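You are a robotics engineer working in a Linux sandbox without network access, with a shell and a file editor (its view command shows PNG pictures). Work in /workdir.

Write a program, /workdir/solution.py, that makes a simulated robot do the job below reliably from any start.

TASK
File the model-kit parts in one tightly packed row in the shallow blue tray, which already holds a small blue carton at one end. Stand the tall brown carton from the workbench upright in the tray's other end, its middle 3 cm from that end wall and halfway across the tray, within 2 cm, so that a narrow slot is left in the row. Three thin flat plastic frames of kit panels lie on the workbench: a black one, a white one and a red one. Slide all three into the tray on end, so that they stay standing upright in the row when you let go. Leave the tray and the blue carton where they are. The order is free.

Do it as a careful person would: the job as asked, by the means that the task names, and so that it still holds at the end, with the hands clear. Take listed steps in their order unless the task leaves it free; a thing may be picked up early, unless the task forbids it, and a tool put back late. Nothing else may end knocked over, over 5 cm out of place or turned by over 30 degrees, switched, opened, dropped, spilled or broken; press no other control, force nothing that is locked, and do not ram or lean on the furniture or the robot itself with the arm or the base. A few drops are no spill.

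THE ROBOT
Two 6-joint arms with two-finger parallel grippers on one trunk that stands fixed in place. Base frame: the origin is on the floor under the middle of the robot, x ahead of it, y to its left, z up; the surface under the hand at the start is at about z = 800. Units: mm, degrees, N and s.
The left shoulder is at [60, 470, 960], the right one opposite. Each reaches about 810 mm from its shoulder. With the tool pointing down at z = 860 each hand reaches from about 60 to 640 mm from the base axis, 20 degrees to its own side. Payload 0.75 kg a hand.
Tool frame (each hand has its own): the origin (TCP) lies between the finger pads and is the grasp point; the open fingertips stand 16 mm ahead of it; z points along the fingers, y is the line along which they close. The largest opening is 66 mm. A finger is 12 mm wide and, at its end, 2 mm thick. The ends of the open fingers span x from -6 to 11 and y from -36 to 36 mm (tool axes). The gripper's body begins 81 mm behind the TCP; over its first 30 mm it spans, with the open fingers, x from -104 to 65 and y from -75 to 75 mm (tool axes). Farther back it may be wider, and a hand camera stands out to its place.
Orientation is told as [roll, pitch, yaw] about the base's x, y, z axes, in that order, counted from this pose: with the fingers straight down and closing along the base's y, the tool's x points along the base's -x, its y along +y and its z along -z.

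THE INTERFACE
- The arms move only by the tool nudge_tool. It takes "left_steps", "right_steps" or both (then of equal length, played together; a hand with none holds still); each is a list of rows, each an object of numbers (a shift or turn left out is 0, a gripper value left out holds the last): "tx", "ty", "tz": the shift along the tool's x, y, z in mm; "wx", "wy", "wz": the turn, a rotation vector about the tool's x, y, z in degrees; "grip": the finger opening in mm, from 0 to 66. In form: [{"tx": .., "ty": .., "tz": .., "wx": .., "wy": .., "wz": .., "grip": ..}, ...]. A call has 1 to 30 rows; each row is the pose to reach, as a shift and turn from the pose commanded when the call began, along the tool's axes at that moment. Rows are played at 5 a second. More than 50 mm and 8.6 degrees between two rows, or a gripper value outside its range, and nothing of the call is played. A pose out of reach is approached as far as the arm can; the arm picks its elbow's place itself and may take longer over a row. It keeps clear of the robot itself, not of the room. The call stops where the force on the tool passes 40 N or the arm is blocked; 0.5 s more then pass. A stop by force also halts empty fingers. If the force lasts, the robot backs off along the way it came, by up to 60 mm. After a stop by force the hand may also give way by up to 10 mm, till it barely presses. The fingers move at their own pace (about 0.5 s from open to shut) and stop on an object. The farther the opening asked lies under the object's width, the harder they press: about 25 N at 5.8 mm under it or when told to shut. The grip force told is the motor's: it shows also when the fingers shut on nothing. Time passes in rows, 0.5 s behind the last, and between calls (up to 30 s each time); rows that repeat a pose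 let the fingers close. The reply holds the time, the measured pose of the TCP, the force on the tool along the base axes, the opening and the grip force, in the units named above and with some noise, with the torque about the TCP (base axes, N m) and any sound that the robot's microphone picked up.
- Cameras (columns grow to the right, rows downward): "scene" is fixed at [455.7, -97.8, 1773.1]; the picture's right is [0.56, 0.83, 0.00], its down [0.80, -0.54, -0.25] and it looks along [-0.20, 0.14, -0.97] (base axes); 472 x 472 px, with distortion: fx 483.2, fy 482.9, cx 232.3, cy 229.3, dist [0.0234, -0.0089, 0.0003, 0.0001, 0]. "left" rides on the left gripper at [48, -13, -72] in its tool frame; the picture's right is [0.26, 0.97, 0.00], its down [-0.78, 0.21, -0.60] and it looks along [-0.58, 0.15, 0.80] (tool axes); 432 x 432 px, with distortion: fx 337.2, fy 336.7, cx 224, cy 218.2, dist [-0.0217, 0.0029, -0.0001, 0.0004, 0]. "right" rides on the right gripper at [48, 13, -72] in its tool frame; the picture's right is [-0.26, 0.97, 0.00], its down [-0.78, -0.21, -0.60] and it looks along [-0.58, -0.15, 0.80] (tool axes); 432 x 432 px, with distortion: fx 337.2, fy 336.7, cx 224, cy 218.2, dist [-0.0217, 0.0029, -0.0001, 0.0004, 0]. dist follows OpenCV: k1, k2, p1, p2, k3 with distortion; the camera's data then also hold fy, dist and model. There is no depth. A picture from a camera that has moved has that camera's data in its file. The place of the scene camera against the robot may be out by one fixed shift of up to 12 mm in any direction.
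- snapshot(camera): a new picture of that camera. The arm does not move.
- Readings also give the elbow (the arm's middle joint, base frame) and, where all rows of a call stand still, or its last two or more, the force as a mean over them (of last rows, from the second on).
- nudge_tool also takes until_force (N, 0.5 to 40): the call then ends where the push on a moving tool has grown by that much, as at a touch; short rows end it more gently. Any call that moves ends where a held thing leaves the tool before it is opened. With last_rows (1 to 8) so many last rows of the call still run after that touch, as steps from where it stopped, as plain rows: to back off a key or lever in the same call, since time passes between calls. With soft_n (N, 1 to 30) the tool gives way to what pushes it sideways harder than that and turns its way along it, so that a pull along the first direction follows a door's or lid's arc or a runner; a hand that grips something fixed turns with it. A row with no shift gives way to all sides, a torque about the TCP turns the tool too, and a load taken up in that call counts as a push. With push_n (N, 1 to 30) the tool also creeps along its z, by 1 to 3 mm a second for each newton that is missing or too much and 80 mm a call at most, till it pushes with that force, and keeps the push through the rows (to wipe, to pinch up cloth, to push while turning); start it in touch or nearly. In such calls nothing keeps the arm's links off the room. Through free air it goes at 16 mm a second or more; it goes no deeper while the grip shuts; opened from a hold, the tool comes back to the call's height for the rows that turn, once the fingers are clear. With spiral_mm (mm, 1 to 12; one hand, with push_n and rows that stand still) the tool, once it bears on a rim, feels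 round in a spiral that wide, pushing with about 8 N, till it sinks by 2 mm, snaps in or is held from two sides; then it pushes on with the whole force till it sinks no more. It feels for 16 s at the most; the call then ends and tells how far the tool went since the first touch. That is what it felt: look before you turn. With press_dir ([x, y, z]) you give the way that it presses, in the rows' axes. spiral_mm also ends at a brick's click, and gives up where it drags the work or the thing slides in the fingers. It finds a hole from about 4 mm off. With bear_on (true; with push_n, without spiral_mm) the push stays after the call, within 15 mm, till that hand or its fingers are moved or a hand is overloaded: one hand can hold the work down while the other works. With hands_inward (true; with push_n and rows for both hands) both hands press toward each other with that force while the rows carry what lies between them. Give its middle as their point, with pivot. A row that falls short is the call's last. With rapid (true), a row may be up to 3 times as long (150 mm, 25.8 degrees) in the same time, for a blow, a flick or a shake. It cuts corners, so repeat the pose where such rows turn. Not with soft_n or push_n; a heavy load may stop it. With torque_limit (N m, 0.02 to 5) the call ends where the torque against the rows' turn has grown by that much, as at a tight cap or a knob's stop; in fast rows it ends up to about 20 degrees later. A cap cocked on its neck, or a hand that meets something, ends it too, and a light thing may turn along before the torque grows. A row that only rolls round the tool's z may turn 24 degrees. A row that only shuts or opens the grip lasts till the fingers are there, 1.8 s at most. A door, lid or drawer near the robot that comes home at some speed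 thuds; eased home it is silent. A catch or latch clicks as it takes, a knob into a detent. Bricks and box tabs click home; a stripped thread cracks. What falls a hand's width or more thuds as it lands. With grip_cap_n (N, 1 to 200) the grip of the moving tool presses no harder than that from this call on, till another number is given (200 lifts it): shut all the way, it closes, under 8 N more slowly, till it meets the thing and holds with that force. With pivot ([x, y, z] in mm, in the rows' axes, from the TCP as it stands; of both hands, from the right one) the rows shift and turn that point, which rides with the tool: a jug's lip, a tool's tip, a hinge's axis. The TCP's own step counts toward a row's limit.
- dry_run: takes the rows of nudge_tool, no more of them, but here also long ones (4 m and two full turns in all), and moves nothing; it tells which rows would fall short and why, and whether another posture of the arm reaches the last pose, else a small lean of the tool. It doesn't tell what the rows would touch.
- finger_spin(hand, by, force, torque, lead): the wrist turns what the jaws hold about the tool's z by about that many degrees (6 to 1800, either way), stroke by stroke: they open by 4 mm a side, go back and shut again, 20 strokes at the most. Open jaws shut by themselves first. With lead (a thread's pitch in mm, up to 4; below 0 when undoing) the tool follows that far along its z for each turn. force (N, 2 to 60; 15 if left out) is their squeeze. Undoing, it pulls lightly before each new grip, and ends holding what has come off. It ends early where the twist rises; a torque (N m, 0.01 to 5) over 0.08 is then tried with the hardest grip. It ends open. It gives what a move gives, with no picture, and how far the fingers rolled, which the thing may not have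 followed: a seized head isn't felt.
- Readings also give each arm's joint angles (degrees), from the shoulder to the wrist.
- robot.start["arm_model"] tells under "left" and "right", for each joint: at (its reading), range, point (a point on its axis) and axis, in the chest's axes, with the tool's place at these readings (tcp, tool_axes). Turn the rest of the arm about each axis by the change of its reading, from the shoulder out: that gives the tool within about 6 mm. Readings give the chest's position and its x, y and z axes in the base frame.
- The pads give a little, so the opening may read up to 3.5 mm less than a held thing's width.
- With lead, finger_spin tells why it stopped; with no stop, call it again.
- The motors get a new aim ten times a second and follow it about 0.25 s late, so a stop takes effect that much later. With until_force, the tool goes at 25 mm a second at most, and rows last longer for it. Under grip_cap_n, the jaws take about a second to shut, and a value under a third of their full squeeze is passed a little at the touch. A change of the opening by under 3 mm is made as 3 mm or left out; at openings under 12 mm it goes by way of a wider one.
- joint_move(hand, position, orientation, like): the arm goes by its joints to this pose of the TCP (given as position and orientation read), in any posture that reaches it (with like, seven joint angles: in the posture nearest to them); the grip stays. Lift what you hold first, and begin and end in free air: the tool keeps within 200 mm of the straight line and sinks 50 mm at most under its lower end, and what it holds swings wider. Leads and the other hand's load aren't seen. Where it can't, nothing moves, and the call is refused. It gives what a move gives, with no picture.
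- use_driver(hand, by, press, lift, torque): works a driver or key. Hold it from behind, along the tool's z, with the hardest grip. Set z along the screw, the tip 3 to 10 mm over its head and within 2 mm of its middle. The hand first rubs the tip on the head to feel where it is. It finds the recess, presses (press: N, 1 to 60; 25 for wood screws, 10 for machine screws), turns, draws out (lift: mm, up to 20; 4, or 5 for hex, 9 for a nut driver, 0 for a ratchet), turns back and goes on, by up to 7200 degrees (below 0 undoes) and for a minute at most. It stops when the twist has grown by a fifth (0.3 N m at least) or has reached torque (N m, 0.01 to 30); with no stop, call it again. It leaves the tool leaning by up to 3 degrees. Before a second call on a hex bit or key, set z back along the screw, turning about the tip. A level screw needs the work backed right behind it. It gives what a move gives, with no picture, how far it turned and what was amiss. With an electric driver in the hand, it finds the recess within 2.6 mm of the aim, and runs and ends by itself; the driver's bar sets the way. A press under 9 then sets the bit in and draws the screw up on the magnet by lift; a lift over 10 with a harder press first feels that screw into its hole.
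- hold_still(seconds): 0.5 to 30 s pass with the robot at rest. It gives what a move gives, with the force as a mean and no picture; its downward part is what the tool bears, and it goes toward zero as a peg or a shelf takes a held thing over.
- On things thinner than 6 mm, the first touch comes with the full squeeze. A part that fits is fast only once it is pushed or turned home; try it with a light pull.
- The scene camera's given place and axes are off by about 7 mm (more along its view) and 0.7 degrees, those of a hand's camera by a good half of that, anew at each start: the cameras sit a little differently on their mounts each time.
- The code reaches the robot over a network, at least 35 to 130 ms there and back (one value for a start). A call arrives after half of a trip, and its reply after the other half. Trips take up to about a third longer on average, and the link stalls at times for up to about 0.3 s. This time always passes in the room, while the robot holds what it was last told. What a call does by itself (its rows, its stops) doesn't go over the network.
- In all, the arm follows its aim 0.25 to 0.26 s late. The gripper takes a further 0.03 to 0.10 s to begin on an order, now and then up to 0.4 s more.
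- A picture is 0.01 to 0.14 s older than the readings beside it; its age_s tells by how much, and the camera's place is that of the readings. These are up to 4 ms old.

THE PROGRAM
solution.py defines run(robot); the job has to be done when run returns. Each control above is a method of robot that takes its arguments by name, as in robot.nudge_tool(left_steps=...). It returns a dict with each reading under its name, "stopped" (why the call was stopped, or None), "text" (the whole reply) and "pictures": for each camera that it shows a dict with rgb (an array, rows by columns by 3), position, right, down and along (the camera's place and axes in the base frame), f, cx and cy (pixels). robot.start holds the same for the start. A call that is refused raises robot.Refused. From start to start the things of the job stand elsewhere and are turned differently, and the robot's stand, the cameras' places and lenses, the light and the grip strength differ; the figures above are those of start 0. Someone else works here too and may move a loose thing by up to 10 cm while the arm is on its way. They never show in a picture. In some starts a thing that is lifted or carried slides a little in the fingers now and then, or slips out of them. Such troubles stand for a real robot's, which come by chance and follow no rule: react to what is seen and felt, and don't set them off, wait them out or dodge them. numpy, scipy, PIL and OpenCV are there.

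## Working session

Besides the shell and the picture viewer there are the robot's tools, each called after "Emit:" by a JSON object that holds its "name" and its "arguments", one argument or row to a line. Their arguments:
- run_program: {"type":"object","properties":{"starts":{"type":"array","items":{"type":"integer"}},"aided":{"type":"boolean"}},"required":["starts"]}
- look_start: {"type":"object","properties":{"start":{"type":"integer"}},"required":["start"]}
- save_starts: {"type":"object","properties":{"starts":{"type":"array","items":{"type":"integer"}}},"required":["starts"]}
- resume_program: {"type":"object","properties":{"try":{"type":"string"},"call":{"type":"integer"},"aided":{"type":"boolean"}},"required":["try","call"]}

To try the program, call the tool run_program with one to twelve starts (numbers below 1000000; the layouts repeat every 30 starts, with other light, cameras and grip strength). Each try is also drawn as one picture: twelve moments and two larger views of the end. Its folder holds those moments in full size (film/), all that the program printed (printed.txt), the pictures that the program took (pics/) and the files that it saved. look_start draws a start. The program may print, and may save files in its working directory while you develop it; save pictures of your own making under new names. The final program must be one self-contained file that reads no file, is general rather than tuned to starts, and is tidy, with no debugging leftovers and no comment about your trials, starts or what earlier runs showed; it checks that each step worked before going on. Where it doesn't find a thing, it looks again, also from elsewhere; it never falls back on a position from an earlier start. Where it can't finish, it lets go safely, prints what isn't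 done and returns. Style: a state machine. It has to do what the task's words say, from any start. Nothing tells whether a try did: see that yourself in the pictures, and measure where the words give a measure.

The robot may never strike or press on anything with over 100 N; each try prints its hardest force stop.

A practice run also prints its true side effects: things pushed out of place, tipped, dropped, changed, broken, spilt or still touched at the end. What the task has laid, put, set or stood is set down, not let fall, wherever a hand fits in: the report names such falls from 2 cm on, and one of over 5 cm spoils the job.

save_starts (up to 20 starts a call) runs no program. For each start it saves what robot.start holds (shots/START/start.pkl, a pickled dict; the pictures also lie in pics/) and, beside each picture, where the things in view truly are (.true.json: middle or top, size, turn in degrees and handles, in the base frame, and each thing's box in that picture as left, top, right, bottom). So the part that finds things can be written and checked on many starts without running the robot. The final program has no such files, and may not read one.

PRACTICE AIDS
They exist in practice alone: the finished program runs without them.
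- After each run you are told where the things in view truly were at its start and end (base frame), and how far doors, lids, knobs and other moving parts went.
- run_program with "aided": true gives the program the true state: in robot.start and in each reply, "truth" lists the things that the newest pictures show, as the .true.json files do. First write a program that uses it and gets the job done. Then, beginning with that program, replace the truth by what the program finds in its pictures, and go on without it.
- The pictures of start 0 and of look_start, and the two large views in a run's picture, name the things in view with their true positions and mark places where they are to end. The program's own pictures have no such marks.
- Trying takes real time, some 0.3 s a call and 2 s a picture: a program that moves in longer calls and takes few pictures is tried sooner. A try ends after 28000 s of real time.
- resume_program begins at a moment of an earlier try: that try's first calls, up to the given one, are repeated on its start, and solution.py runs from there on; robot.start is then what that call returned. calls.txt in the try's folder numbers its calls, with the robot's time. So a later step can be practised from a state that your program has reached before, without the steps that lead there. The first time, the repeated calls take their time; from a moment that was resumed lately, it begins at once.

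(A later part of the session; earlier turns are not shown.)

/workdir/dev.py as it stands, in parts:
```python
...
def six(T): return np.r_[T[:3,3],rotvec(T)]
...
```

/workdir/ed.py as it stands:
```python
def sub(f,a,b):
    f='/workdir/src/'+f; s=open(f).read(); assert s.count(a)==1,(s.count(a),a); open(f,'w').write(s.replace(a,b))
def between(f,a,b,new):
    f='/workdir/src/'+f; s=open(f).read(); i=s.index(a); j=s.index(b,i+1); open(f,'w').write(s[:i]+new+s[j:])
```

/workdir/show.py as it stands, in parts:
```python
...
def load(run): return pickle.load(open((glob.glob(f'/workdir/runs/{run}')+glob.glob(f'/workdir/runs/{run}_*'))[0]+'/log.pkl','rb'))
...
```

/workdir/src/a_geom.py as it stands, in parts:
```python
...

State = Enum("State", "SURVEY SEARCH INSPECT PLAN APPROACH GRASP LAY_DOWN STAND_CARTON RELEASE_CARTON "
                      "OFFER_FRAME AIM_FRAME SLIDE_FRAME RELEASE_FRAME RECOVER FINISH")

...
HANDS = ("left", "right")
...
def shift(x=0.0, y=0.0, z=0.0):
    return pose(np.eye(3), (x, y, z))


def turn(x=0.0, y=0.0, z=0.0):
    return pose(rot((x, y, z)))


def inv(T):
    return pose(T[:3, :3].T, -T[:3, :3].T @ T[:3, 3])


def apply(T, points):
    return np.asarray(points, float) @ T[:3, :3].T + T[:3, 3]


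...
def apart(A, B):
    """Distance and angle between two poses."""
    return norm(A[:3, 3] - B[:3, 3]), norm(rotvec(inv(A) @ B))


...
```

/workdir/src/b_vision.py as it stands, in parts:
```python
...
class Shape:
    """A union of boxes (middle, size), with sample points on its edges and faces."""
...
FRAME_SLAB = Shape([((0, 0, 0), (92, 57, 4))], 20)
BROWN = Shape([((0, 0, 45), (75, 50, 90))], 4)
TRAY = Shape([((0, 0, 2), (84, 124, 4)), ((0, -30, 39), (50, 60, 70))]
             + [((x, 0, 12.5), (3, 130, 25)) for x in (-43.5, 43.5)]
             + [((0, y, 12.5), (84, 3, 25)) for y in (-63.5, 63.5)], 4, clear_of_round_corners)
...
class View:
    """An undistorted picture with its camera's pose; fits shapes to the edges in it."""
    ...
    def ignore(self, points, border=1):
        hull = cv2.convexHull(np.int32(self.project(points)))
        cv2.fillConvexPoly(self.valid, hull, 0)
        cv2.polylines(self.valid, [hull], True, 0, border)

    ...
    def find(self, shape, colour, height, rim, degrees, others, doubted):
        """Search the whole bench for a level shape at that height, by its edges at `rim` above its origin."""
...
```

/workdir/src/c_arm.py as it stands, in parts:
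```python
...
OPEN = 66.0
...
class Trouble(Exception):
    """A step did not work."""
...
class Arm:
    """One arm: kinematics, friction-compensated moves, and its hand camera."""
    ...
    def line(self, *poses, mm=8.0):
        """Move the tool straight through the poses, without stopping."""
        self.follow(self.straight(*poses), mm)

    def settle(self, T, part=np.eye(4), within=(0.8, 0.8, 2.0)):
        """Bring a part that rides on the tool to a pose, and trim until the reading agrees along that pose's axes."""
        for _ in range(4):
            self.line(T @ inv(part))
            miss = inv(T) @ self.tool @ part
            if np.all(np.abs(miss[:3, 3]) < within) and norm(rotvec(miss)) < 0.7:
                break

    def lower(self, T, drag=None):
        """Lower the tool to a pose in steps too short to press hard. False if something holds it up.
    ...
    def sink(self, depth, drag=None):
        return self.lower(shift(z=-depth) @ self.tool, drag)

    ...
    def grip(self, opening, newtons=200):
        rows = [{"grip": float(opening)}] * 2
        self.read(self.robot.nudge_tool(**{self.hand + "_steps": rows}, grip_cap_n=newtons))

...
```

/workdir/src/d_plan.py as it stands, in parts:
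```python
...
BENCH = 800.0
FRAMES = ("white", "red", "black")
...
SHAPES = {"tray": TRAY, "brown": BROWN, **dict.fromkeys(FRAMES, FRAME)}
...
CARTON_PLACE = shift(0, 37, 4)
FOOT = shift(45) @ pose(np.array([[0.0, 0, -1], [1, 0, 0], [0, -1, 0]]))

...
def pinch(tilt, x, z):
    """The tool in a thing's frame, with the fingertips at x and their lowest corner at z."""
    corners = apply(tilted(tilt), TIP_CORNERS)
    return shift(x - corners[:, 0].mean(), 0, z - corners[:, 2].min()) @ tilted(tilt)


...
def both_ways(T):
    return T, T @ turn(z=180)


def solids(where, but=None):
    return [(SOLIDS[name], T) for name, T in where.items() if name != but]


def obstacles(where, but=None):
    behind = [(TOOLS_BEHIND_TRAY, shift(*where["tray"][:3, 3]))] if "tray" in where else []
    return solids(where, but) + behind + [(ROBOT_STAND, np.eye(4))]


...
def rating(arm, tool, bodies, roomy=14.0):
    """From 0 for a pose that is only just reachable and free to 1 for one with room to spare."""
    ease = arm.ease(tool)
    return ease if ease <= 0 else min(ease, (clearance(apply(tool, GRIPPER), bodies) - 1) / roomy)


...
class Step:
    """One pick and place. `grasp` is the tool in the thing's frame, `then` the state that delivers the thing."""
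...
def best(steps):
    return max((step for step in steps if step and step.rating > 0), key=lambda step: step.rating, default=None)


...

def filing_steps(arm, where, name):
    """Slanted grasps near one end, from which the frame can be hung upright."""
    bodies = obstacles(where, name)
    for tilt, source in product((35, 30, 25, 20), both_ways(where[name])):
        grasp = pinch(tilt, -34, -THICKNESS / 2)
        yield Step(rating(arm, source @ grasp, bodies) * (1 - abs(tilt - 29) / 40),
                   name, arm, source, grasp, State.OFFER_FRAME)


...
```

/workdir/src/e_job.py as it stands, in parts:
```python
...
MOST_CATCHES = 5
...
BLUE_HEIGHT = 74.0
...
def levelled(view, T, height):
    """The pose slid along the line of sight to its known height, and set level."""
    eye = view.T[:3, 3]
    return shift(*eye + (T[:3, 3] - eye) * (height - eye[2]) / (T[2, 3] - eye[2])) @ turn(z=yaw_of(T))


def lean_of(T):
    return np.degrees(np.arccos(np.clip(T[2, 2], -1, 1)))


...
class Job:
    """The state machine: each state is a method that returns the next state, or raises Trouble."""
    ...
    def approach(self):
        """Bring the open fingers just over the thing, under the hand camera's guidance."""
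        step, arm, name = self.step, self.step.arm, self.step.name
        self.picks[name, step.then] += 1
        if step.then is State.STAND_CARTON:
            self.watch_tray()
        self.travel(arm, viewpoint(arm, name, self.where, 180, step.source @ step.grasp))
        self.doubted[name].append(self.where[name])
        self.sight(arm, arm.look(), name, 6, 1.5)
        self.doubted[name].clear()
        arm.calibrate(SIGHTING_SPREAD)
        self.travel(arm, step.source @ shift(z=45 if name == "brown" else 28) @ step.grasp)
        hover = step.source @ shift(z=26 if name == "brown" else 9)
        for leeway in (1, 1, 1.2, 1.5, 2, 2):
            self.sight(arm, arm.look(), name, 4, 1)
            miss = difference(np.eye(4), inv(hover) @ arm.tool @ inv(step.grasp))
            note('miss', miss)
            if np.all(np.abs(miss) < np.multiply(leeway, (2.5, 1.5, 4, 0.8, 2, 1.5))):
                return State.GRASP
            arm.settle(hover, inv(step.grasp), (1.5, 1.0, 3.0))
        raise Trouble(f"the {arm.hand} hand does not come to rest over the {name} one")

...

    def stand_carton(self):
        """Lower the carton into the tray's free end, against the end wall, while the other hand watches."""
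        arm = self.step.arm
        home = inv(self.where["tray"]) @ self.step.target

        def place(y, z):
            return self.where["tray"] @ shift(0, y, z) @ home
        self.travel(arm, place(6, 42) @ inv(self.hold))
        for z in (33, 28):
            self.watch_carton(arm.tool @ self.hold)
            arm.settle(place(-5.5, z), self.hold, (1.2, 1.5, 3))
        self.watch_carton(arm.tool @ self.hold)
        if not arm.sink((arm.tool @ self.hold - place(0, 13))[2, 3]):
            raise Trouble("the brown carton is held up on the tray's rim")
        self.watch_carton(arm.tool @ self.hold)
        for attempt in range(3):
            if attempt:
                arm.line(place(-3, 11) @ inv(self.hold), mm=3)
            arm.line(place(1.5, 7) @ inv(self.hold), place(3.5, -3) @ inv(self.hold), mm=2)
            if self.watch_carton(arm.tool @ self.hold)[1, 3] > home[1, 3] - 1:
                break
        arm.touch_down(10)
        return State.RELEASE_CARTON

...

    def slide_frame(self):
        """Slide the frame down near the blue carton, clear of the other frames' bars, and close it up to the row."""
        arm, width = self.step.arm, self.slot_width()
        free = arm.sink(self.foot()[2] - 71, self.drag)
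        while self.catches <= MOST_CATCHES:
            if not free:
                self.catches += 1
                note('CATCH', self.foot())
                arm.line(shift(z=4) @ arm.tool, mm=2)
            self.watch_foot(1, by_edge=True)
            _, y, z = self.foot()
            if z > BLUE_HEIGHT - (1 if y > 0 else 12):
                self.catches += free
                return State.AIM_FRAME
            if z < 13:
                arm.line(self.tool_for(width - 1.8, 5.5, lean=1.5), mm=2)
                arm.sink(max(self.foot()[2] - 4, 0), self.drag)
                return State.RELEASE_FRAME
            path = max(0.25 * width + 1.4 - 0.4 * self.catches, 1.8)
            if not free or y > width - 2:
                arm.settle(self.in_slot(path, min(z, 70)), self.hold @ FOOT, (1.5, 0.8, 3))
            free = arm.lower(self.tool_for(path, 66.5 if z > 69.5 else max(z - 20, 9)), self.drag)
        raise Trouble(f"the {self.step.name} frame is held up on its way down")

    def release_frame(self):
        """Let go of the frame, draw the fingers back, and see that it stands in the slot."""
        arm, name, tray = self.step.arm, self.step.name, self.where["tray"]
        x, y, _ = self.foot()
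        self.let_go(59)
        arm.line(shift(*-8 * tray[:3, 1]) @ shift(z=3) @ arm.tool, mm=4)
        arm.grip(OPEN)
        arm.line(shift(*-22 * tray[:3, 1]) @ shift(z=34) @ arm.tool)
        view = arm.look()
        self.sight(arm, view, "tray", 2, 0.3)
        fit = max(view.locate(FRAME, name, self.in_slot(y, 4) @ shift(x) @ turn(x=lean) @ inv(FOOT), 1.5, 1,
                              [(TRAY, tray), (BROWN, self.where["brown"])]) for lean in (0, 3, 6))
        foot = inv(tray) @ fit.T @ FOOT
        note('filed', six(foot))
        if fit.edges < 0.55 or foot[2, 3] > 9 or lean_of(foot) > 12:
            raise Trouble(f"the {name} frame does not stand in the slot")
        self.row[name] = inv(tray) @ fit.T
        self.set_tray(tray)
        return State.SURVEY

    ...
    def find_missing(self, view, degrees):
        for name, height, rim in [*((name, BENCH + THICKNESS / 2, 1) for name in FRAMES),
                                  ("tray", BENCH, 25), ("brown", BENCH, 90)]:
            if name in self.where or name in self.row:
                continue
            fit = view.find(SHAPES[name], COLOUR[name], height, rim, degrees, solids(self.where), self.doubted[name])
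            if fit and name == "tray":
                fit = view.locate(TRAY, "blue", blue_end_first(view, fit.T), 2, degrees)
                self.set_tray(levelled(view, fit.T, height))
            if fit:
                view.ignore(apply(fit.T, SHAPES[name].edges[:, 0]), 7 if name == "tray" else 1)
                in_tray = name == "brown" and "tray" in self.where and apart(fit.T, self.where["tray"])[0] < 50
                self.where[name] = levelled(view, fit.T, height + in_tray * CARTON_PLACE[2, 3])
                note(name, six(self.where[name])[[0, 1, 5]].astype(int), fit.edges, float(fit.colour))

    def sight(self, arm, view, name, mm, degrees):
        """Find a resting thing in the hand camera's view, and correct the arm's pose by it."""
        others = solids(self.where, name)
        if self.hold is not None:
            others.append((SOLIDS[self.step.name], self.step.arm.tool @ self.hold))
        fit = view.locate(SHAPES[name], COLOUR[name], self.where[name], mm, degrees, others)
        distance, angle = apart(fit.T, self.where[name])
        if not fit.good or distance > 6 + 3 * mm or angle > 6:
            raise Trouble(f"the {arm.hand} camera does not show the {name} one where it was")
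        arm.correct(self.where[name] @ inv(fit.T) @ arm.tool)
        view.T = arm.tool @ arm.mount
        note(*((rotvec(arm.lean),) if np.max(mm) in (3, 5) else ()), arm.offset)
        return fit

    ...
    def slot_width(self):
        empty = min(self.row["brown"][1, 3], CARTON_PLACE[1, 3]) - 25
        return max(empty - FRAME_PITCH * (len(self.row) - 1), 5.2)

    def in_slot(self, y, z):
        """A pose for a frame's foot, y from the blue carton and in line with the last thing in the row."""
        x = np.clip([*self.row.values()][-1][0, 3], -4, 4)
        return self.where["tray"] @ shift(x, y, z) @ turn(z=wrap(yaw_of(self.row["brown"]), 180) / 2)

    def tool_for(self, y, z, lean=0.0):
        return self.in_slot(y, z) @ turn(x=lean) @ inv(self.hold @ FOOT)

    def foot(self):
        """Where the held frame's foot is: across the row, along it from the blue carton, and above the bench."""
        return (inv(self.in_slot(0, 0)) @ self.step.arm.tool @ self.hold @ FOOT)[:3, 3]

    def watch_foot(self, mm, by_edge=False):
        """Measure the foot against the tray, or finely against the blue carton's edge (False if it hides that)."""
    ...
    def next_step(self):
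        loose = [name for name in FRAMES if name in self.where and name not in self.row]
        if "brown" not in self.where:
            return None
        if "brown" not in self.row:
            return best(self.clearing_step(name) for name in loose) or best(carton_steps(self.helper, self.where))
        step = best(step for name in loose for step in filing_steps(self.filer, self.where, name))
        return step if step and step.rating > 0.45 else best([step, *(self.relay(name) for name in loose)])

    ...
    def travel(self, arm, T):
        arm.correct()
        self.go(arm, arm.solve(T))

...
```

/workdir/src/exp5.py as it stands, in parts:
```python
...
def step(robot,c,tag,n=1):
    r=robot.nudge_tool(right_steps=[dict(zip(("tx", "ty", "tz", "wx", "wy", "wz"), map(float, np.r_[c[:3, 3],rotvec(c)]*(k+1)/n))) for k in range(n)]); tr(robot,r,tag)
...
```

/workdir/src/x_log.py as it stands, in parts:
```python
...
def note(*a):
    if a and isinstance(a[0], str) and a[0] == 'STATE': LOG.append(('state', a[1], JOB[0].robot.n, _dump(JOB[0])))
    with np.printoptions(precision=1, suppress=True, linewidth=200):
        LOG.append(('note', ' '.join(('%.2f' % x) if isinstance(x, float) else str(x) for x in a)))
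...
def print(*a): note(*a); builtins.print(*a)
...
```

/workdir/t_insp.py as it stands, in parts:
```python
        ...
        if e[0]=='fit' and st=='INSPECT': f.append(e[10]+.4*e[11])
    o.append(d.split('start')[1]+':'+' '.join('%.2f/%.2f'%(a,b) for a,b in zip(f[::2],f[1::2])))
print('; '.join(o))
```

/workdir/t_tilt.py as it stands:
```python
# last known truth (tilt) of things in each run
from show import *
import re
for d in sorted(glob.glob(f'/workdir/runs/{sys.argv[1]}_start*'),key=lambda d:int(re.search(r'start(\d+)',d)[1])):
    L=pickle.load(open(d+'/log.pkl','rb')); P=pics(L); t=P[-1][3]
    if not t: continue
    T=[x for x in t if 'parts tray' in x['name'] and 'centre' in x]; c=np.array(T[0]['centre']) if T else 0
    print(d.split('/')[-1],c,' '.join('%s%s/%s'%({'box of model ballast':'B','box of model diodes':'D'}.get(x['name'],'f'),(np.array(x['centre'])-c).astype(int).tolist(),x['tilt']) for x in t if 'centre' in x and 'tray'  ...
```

View /workdir/runs/022_start82/film.png

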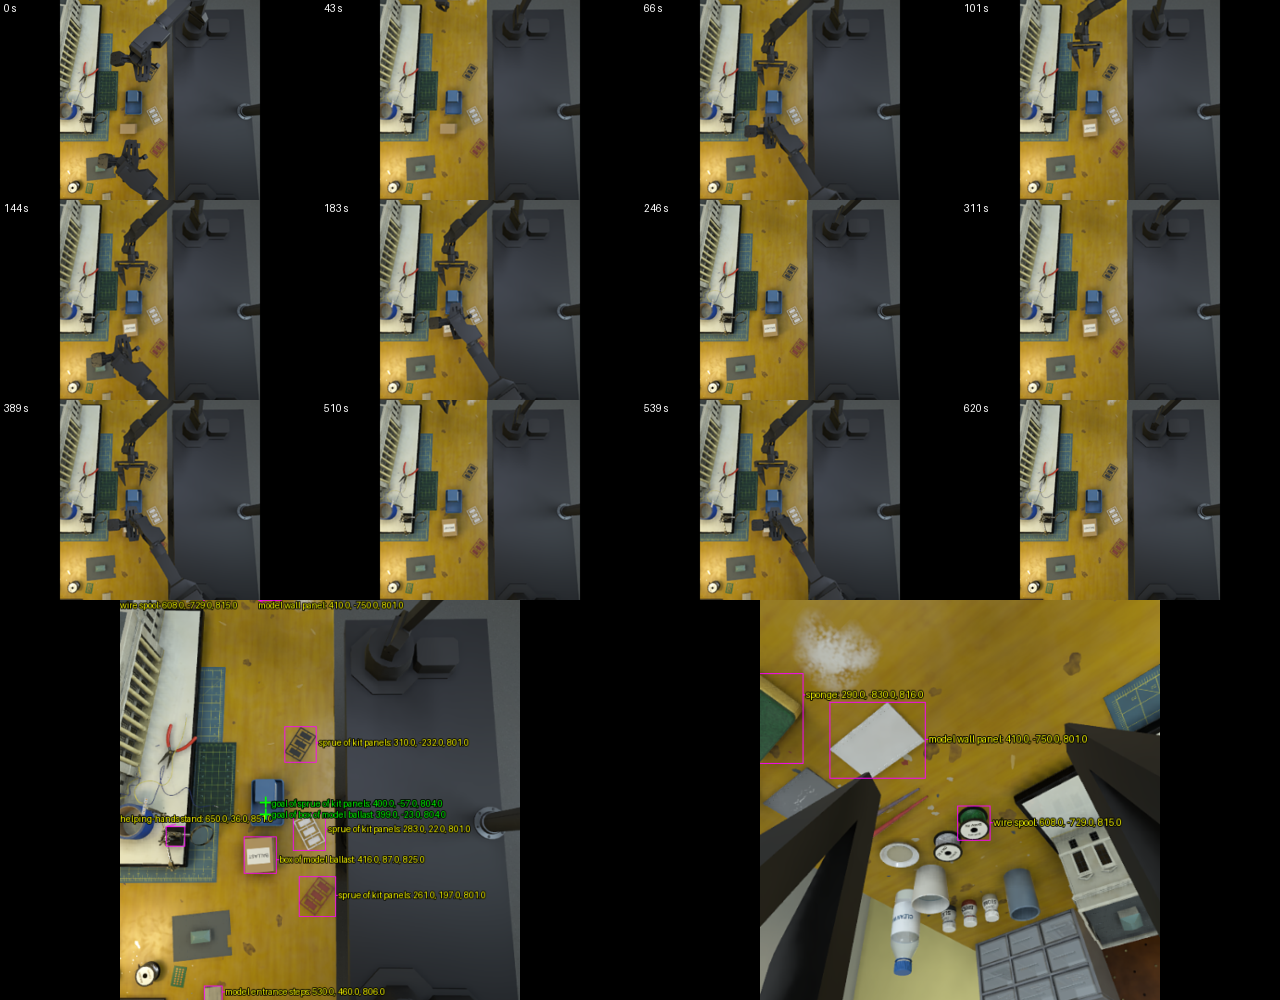

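```bash
cd /workdir && export OMP_NUM_THREADS=1; cat > t_x.py <<'E'
from show import *
import re
first=[];filed=[];sl=[];n=0
for d in sorted(sum([glob.glob(f'/workdir/runs/{r}_start*') for r in sys.argv[1:]],[])):
    L=pickle.load(open(d+'/log.pkl','rb')); st=None; new=False; n+=1
    for e in L:
        if e[0]=='state': st=e; new=e[1]=='STAND_CARTON'
        if e[0]=='note':
            v=[float(x) for x in re.findall(r'-?\d+\.\d*',e[1])]
            if new and e[1].startswith('carton'): first.append(v[:6]); new=False
            if e[1].startswith('filed'): filed.append(v[:4]+[len(st[3]['row'])])
            if 'left the tool' in e[1] and st[1]!='RECOVER': sl.append(st[3]['step']['name'][:2]+':'+st[1][:5])
np.set_printoptions(precision=1,suppress=True,linewidth=200)
a=np.array(first); print(len(a),a.mean(0),a.std(0),a.min(0),a.max(0))
a=np.array(filed)
for k in (1,2,3): b=a[a[:,4]==k]; print(k,len(b),b.mean(0),b.std(0),b.min(0),b.max(0),np.sort(b[:,2])[-6:])
print(n,Counter(sl))
E
python3 t_x.py 016 017 018 019 020 021 022
```

```text
77 [-0.9 42.6 44.3 -0.2 -0.2 -0.2] [2.4 2.5 2.5 0.5 0.5 0.7] [-7.8 37.3 36.9 -2.2 -1.6 -2. ] [ 4.8 47.7 49.2  0.6  0.9  1.5]
1 71 [ 1.  10.3  4.6  0.9  1. ] [1.8 1.5 0.4 2.1 0. ] [-3.6  6.2  2.8 -1.6  1. ] [ 5.6 15.3  5.5  6.5  1. ] [5.1 5.1 5.1 5.3 5.4 5.5]
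2 71 [1.1 7.6 5.  1.4 2. ] [2.  1.  0.5 1.5 0. ] [-4.2  4.8  3.4 -0.3  2. ] [4.7 9.4 5.9 5.7 2. ] [5.6 5.7 5.7 5.8 5.8 5.9]
3 71 [1.3 4.4 4.5 0.5 3. ] [2.2 1.5 0.9 1.3 0. ] [-3.3  1.   2.1 -1.3  3. ] [6.9 8.  7.1 4.7 3. ] [5.7 5.9 5.9 7.1 7.1 7.1]
73 Counter({'re:GRASP': 7, 'bl:OFFER': 7, 'br:GRASP': 5, 'wh:OFFER': 3, 'br:STAND': 2, 'wh:AIM_F': 2, 'wh:LAY_D': 2, 'wh:GRASP': 1, 're:SLIDE': 1, 're:OFFER': 1, 'bl:GRASP': 1})
```

```bash
cd /workdir && export OMP_NUM_THREADS=1; cat > jobof.py <<'E'
from show import *
def jobof(st):
    d=dict(st[3]); s=Job.__new__(Job); s.arms=[Arm.__new__(Arm) for _ in HANDS]
    for a,v in zip(s.arms,d.pop('arms')): a.__dict__.update(v)
    get=lambda h:h and s.arms[HANDS.index(h)]
    s.__dict__.update(d); s.filer,s.helper=get(d['filer']),get(d['helper'])
    if s.step: s.step=Step(**{**s.step,'arm':get(s.step['arm']),'then':State[s.step['then']]})
    return s
E
cat > t_x.py <<'E'
from jobof import *
import re
o={1:[],2:[],3:[]}
for d in sorted(sum([glob.glob(f'/workdir/runs/{r}_start*') for r in sys.argv[1:]],[])):
    L=pickle.load(open(d+'/log.pkl','rb')); f=0
    for e in L:
        if e[0]=='state' and e[1]=='RELEASE_FRAME': j=jobof(e); z=j.foot()[2]; f=j.step.arm.force[2]
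        if e[0]=='note' and e[1].startswith('filed'):
            v=[float(x) for x in re.findall(r'-?\d+\.\d*',e[1])]
            if f>7 or v[2]>6.5: o[len(j.row)].append('%.1f/%.1f'%(z,v[2]))
for k in o: print(k,*sorted(o[k]))
E
python3 t_x.py 018 019 020 021 022
```

```text
1 4.5/4.5 4.7/4.8 4.9/5.0 4.9/5.4 5.0/4.9 5.1/4.6 5.1/4.8 5.1/5.1 5.2/4.3 5.2/4.5 5.4/4.5
2 4.4/5.8 4.8/5.0 4.8/5.1 4.8/5.1 4.8/5.5 4.9/4.1 4.9/5.2 4.9/5.3 5.0/5.0 5.0/5.1 5.0/5.2 5.1/4.6 5.2/5.1 5.2/5.8 5.2/5.9 5.3/5.0 5.5/5.5 5.7/3.4 5.7/4.3 7.0/4.1 7.3/4.2 7.5/5.6
3 3.9/2.3 4.3/4.7 5.0/7.1 5.1/4.0 5.1/4.8 5.2/3.7 5.4/4.1 5.4/4.4 5.4/5.3 5.9/5.6 6.5/7.1 6.8/4.5 6.8/4.7 7.1/4.0 7.1/7.1 7.3/4.4 7.3/5.3 7.4/3.9 8.2/4.8
```

```bash
cd /workdir && export OMP_NUM_THREADS=1; for r in 018 019 020 022; do python3 t_tilt.py $r | grep -E "85[0-9]\]|,(39|4[0-9])\]"; done; cat > /tmp/e.py <<'E'
from ed import *
between('e_job.py','''    def slide_frame(self):''','''    def release_frame(self):''','''    def slide_frame(self):
        """Slide the frame down near the blue carton, clear of the other frames' bars."""
        arm, width, last = self.step.arm, self.slot_width(), len(self.row) == len(FRAMES)
        free = arm.sink(self.foot()[2] - 71, self.drag)
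        while self.catches <= MOST_CATCHES:
            low_enough = 6 + 0.3 * self.catches if last else 13
            if not free and self.foot()[2] > low_enough:
                self.catches += 1
                note('CATCH', self.foot())
                arm.line(shift(z=4) @ arm.tool, mm=2)
            self.watch_foot(1, by_edge=True)
            _, y, z = self.foot()
            if z > BLUE_HEIGHT - (1 if y > 0 else 12):
                self.catches += free
                return State.AIM_FRAME
            if z < low_enough:
                return State.RELEASE_FRAME if last else State.CLOSE_ROW
            path = max(0.25 * width + 1.4 - 0.4 * self.catches, 1.8)
            if not free or y > width - 2:
                arm.settle(self.in_slot(path, min(z, 70)), self.hold @ FOOT, (1.5, 0.8, 3))
            free = arm.lower(self.tool_for(path, 66.5 if z > 69.5 else max(z - 22, 3.5 if last else 9)), self.drag)
        raise Trouble(f"the {self.step.name} frame is held up on its way down")

    def close_row(self):
        """Move the frame up to the row and set it down, so that the slot stays open for the next one."""
        self.step.arm.line(self.tool_for(self.slot_width() - 1.8, 5.5, lean=1.5), mm=2)
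        self.step.arm.sink(max(self.foot()[2] - 4, 0), self.drag)
        return State.RELEASE_FRAME

''')
sub('a_geom.py','SLIDE_FRAME RELEASE_FRAME','SLIDE_FRAME CLOSE_ROW RELEASE_FRAME')
sub('e_job.py','self.travel(arm, place(6, 42) @ inv(self.hold))','self.travel(arm, place(-2.5, 38) @ inv(self.hold))')
E
PYTHONPATH=. python3 /tmp/e.py && sh mk.sh; cat res.py; python3 show.py 022_start82 '8,10,13,19' 1.1
```

```text
018_start3 0 B[402,-14,849]/0 f[396,-40,849]/90 f[400,-43,849]/90 f[405,-49,852]/93
019_start42 [451. -50. 812.] B[2,36,37]/0 f[3,9,37]/90 f[5,4,37]/89 f[-2,0,48]/90 D[-1,-31,27]/0
022_start79 0 B[451,38,849]/0 f[453,11,849]/90 f[447,7,849]/90 f[452,2,852]/93
# res.py RUN            list state entries;  res.py RUN CALL STATE  -> solution.py that resumes there
from show import *
import zlib,base64,os
L=load(sys.argv[1]); S=[e for e in L if e[0]=='state']
if len(sys.argv)==2: print([(e[2],e[1]) for e in S if e[1]!='PLAN'])
else:
    e=[e for e in S if e[2]==int(sys.argv[2]) and e[1]==sys.argv[3]][0]; os.system('sh /workdir/mk.sh'); e[3]['troubles']=Counter()
    open('/workdir/solution.py','a').write('\nRESUME=%r\n'%((e[1],base64.b85encode(zlib.compress(pickle.dumps(e[3])))),))
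```

View /workdir/m1.png

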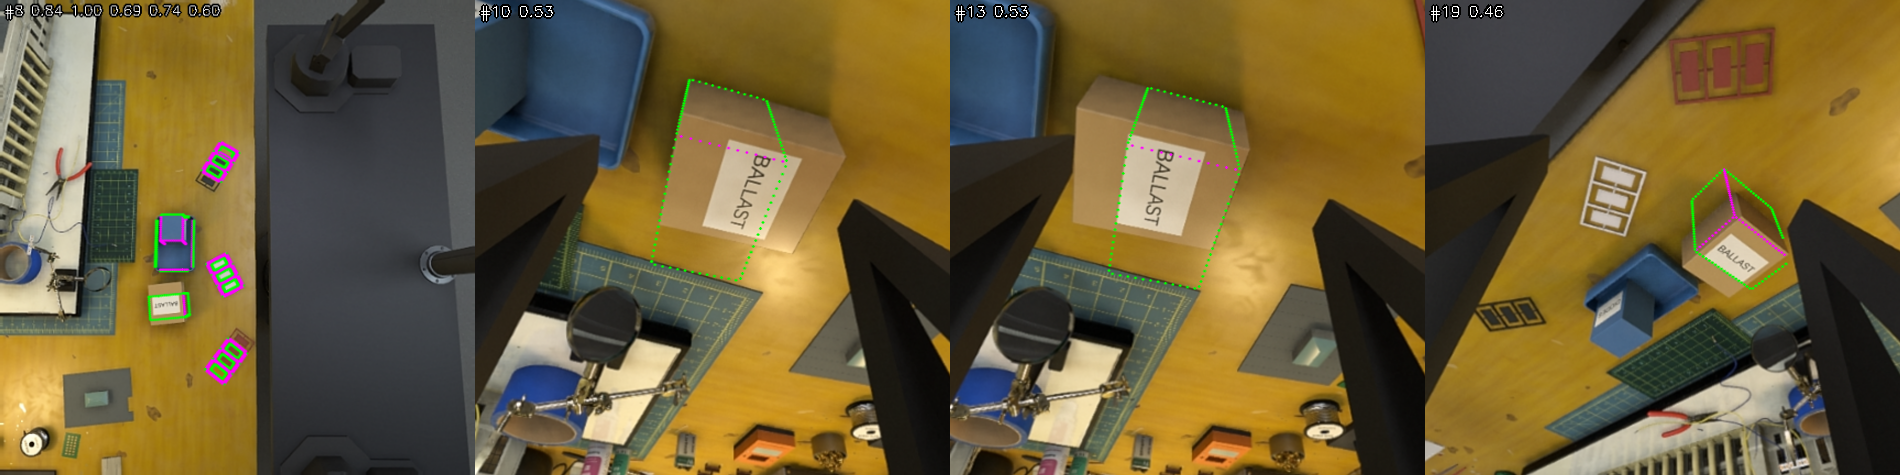

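```bash
cd /workdir && export OMP_NUM_THREADS=1; cat > /tmp/e.py <<'E'
from ed import *
sub('a_geom.py','''"SURVEY SEARCH INSPECT PLAN APPROACH GRASP LAY_DOWN STAND_CARTON RELEASE_CARTON "''','''"SURVEY SEARCH INSPECT PLAN APPROACH GRASP LAY_DOWN RIGHT_CARTON STAND_CARTON RELEASE_CARTON "''')
sub('b_vision.py','''BROWN = Shape([((0, 0, 45), (75, 50, 90))], 4)
''','''BROWN = Shape([((0, 0, 45), (75, 50, 90))], 4)
FALLEN_BROWN = Shape([((0, 0, 25), (90, 75, 50))], 4)
''')
sub('d_plan.py','''FOOT = shift(45)''','''ON_ITS_SIDE = shift(-45, 0, 25) @ turn(y=90) @ turn(z=90)       # the brown carton's pose in its fallen shape
FOOT = shift(45)''')
sub('d_plan.py','''def filing_steps(arm, where, name):''','''def righting_steps(arms, where):
    """Fingertip strokes that tip the fallen carton up over its bottom edge, or else shove it to where that can be done."""
    fallen, bodies = where["brown"] @ inv(ON_ITS_SIDE), obstacles(where, "brown")
    tip_up = [*(apply(turn(y=-angle), (6, 0, 38)) - (50, 0, 0) for angle in range(0, 71, 10)), (-115, 0, 19)]
    shove = [(-65, 0, 35), (0, 0, 35), (-10, 0, 35)]
    options = [*product([(tip_up, 1.0)], (-30, -15, 0, 15, 30), (10,)),
               *product([(shove, 0.4)], (-90, -70, 70, 90), (15, 30, 45))]
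    for arm, ((stroke, worth), yaw, tilt) in product(arms, options):
        tools = [shift(*point) @ turn(z=yaw) @ pinch(tilt, 0, 0) for point in stroke]
        worst = min(rating(arm, fallen @ tool, bodies) for tool in tools)
        yield Step(worst * worth * (1 - abs(yaw) / 300), "brown", arm, fallen, tools[0], State.RIGHT_CARTON,
                   fallen @ tools)


def filing_steps(arm, where, name):''')
sub('e_job.py','''                return State.GRASP
''','''                return State.RIGHT_CARTON if step.then is State.RIGHT_CARTON else State.GRASP
''')
sub('e_job.py','''    def stand_carton(self):''','''    def right_carton(self):
        """Stroke the fallen carton with the shut fingers; the next survey shows what came of it."""
        arm = self.step.arm
        arm.grip(0, 10)
        arm.line(*self.step.target, mm=3)
        arm.line(shift(z=80) @ arm.tool)
        arm.grip(OPEN)
        return State.SURVEY

    def stand_carton(self):''')
sub('e_job.py','''        if "brown" not in self.row:
            return best(self.clearing''','''        if lean_of(self.where["brown"]) > 45:
            return best(righting_steps(self.arms, self.where))
        if "brown" not in self.row:
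            return best(self.clearing''')
sub('e_job.py','''            if fit and name == "tray":
''','''            if name == "brown" and "tray" in self.where and self.find_fallen_carton(view, degrees, fit):
                continue
            if fit and name == "tray":
''')
sub('e_job.py','''    def sight(self, arm, view, name, mm, degrees):''','''    def find_fallen_carton(self, view, degrees, standing):
        """Whether the carton lies on its side. It topples off the tray's rim, so its bottom is the end near the tray."""
        fit = view.find(FALLEN_BROWN, "brown", BENCH, 50, degrees, solids(self.where), [])
        if not fit or not fit.good or standing and fit.edges < standing.edges + 0.05:
            return False
        self.where["brown"] = min((T @ ON_ITS_SIDE for T in both_ways(levelled(view, fit.T, BENCH))),
                                  key=lambda T: apart(T, self.where["tray"])[0])
        note('fallen', six(fit.T), fit.edges, standing and standing.edges)
        return True

    def sight(self, arm, view, name, mm, degrees):''')
E
PYTHONPATH=. python3 /tmp/e.py && sh mk.sh; cat dev.py | head -30; cat > t_x.py <<'E'
from jobof import *
import time
np.set_printoptions(precision=1,suppress=True,linewidth=200)
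# standing vs fallen scores in scene pictures
for d in sorted(sum([glob.glob(f'/workdir/runs/{r}') for r in sys.argv[1:]],[])):
    L=pickle.load(open(d+'/log.pkl','rb')); o=''
    for st in [e for e in L if e[0]=='state' and e[1]=='PLAN' and 'brown' not in e[3]['row']][:3]:
        j=jobof(st); v=View(*st[3]['scene']); w={k:T for k,T in j.where.items() if k!='brown'}
        for k,T in w.items(): v.ignore(apply(T,SHAPES[k].edges[:,0]),1) if k!='tray' else 0
        a=v.find(BROWN,'brown',BENCH,90,.7,solids(w),[]); b=v.find(FALLEN_BROWN,'brown',BENCH,50,.7,solids(w),[])
        o+=' %.2f/%.2f'%(a.edges if a else 0,b.edges if b else 0)
    print(d.split('start')[1]+':'+o,end='; ',flush=True)
E
python3 t_x.py '02[012]_*'
```

```text
import pickle, json, glob, time, sys
for f in sorted(glob.glob('/workdir/src/[a-z]_*.py')):
    if not f.split('/')[-1].startswith(('x_','z_')): exec(compile(open(f).read(),f,'exec'))
from mont import mont
np.set_printoptions(precision=1,suppress=True,linewidth=200)
def rpose(r,h): return pose(Rotation.from_euler('xyz', r[h+'_orientation'], degrees=True).as_matrix() @ FINGERS_DOWN, r[h+'_position'])
def draw(v,bodies,sc=1.5,label=''):
    im=cv2.resize(np.uint8(np.clip(v.rgb,0,255)),None,fx=sc,fy=sc,interpolation=cv2.INTER_CUBIC)
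    for i,(sh,T) in enumerate(bodies):
        p,n,s,o=v.visible_edges(sh,T,[b for j,b in enumerate(bodies) if j!=i])
        for q,w in zip(v.project(apply(T,p)),o):
            cv2.circle(im,tuple(np.int32(((q+.5)*sc-.5)*16)),12,(0,255,0) if w>.5 else (255,0,255),-1,cv2.LINE_AA,4)
    cv2.putText(im,label,(4,16),0,.5,(0,0,0),3); cv2.putText(im,label,(4,16),0,.5,(255,255,255),1)
    return im
def true_poses(things):
    out={}
    things=[t for t in things if 'centre' in t]
    for t in things:
        c=t['centre']
        if 'ballast' in t['name']: out['brown']=shift(c[0],c[1],c[2]-45)@turn(z=t['yaw'])
        if 'diodes' in t['name']: out['blue']=shift(c[0],c[1],804)@turn(z=t['yaw']+90)
        if 'parts tray' in t['name']: out['tray']=shift(c[0],c[1],800)@turn(z=t['yaw']+90)
    fr=sorted([t for t in things if 'sprue' in t['name']],key=lambda t:t['centre'][1])
    for n,t in zip(('black','white','red'),fr): out[n]=shift(*t['centre'][:2],801.5)@turn(z=t['yaw']+90)
    return out
def truth(i): return true_poses(json.load(open(f'/workdir/shots/{i%30}/pics/000_scene.true.json'))['things'])
def shot(i): return pickle.load(open(f'/workdir/shots/{i}/start.pkl','rb'))
def six(T): return np.r_[T[:3,3],rotvec(T)]
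def note(*a): pass
42: 0.92/0.49; 46: 0.91/0.71; 52: 0.93/0.00; 53: 0.92/0.65; 54: 0.86/0.54 0.88/0.60 0.86/0.51; 55: 0.95/0.62; 56: 0.99/0.68 1.00/0.63; 57: 0.89/0.00; 58: 0.70/0.54; 59: 0.95/0.55; 60: 0.85/0.62; 61: 0.70/0.70; 62: 0.62/0.63; 63: 0.79/0.00 0.74/0.00; 64: 0.90/0.59 0.91/0.59 0.88/0.51; 65: 0.84/0.61; 66: 1.00/0.69; 67: 0.89/0.57; 68: 0.66/0.00 0.58/0.76; 69: 0.91/0.67; 70: 0.87/0.80 0.93/0.74; 71: 0.92/0.61; 72: 0.68/0.67; 73: 0.82/0.61; 74: 1.00/0.70; 75: 0.87/0.65; 76: 0.98/0.69; 77: 0.89/0.70; 78: 0.96/0.48 0.99/0.48; 79: 0.95/0.62; 80: 1.00/0.82 0.91/0.60; 81: 0.91/0.58; 82: 1.00/0.68 0.74/0.99 0.78/0.99; 83: 0.86/0.55; 
```

```bash
cd /workdir && ls && wc -l src/* && cat src/a_geom.py
```

```text
__pycache__
cl.py
dev.py
ed.py
fitfinger.py
jobof.py
keep
m1.png
m2.png
mk.sh
mont.py
o1.txt
o2.txt
pics
res.py
runs
shots
show.py
solution.py
src
start0
summ.py
t0.py
t1.py
t2.py
t3.py
t4.py
t5.py
t6.py
t7.py
t_a.py
t_cal.py
t_cand.py
t_cart.py
t_cart2.py
t_edge.py
t_find.py
t_fr.py
t_insp.py
t_insp2.py
t_j2.py
t_joint.py
t_plan.py
t_reg.py
t_stall.py
t_tau.py
t_tilt.py
t_wob.py
t_x.py
tr.py
   78 src/a_geom.py
  393 src/b_vision.py
   34 src/base0.py
  262 src/c_arm.py
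  178 src/d_plan.py
  533 src/e_job.py
   28 src/exp1.py
   26 src/exp2.py
   87 src/exp3.py
   14 src/exp4.py
   11 src/exp5.py
   18 src/exp6.py
   60 src/x_log.py
 1722 total
from collections import Counter
from contextlib import suppress
from dataclasses import dataclass, replace
from enum import Enum
from itertools import product

import cv2
import numpy as np
from scipy.ndimage import map_coordinates
from scipy.optimize import least_squares
from scipy.spatial.transform import Rotation

State = Enum("State", "SURVEY SEARCH INSPECT PLAN APPROACH GRASP LAY_DOWN RIGHT_CARTON STAND_CARTON RELEASE_CARTON "
                      "OFFER_FRAME AIM_FRAME SLIDE_FRAME CLOSE_ROW RELEASE_FRAME RECOVER FINISH")

# ---------------------------------------------------------------- geometry (mm, degrees)

HANDS = ("left", "right")
FINGERS_DOWN = np.diag([-1.0, 1.0, -1.0])


def rot(vector):
    return Rotation.from_rotvec(np.asarray(vector, float), degrees=True).as_matrix()


def rotvec(matrix):
    return Rotation.from_matrix(matrix[:3, :3]).as_rotvec(degrees=True)


def pose(rotation, position=(0, 0, 0)):
    out = np.eye(4)
    out[:3, :3] = rotation[:3, :3]
    out[:3, 3] = position
    return out


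def shift(x=0.0, y=0.0, z=0.0):
    return pose(np.eye(3), (x, y, z))


def turn(x=0.0, y=0.0, z=0.0):
    return pose(rot((x, y, z)))


def inv(T):
    return pose(T[:3, :3].T, -T[:3, :3].T @ T[:3, 3])


def apply(T, points):
    return np.asarray(points, float) @ T[:3, :3].T + T[:3, 3]


def norm(vector):
    return np.linalg.norm(vector, axis=-1)


def yaw_of(T):
    return np.degrees(np.arctan2(T[1, 0], T[0, 0]))


def wrap(angle, period=360.0):
    return (angle + period / 2) % period - period / 2


def apart(A, B):
    """Distance and angle between two poses."""
    return norm(A[:3, 3] - B[:3, 3]), norm(rotvec(inv(A) @ B))


def difference(A, B):
    """The shift and the turn, along the base axes, that lead from one pose to another."""
    return np.r_[B[:3, 3] - A[:3, 3], rotvec(B @ inv(A))]


def blend(A, B, share):
    return pose(A[:3, :3] @ rot(rotvec(inv(A) @ B) * share), A[:3, 3] + (B[:3, 3] - A[:3, 3]) * share)
```

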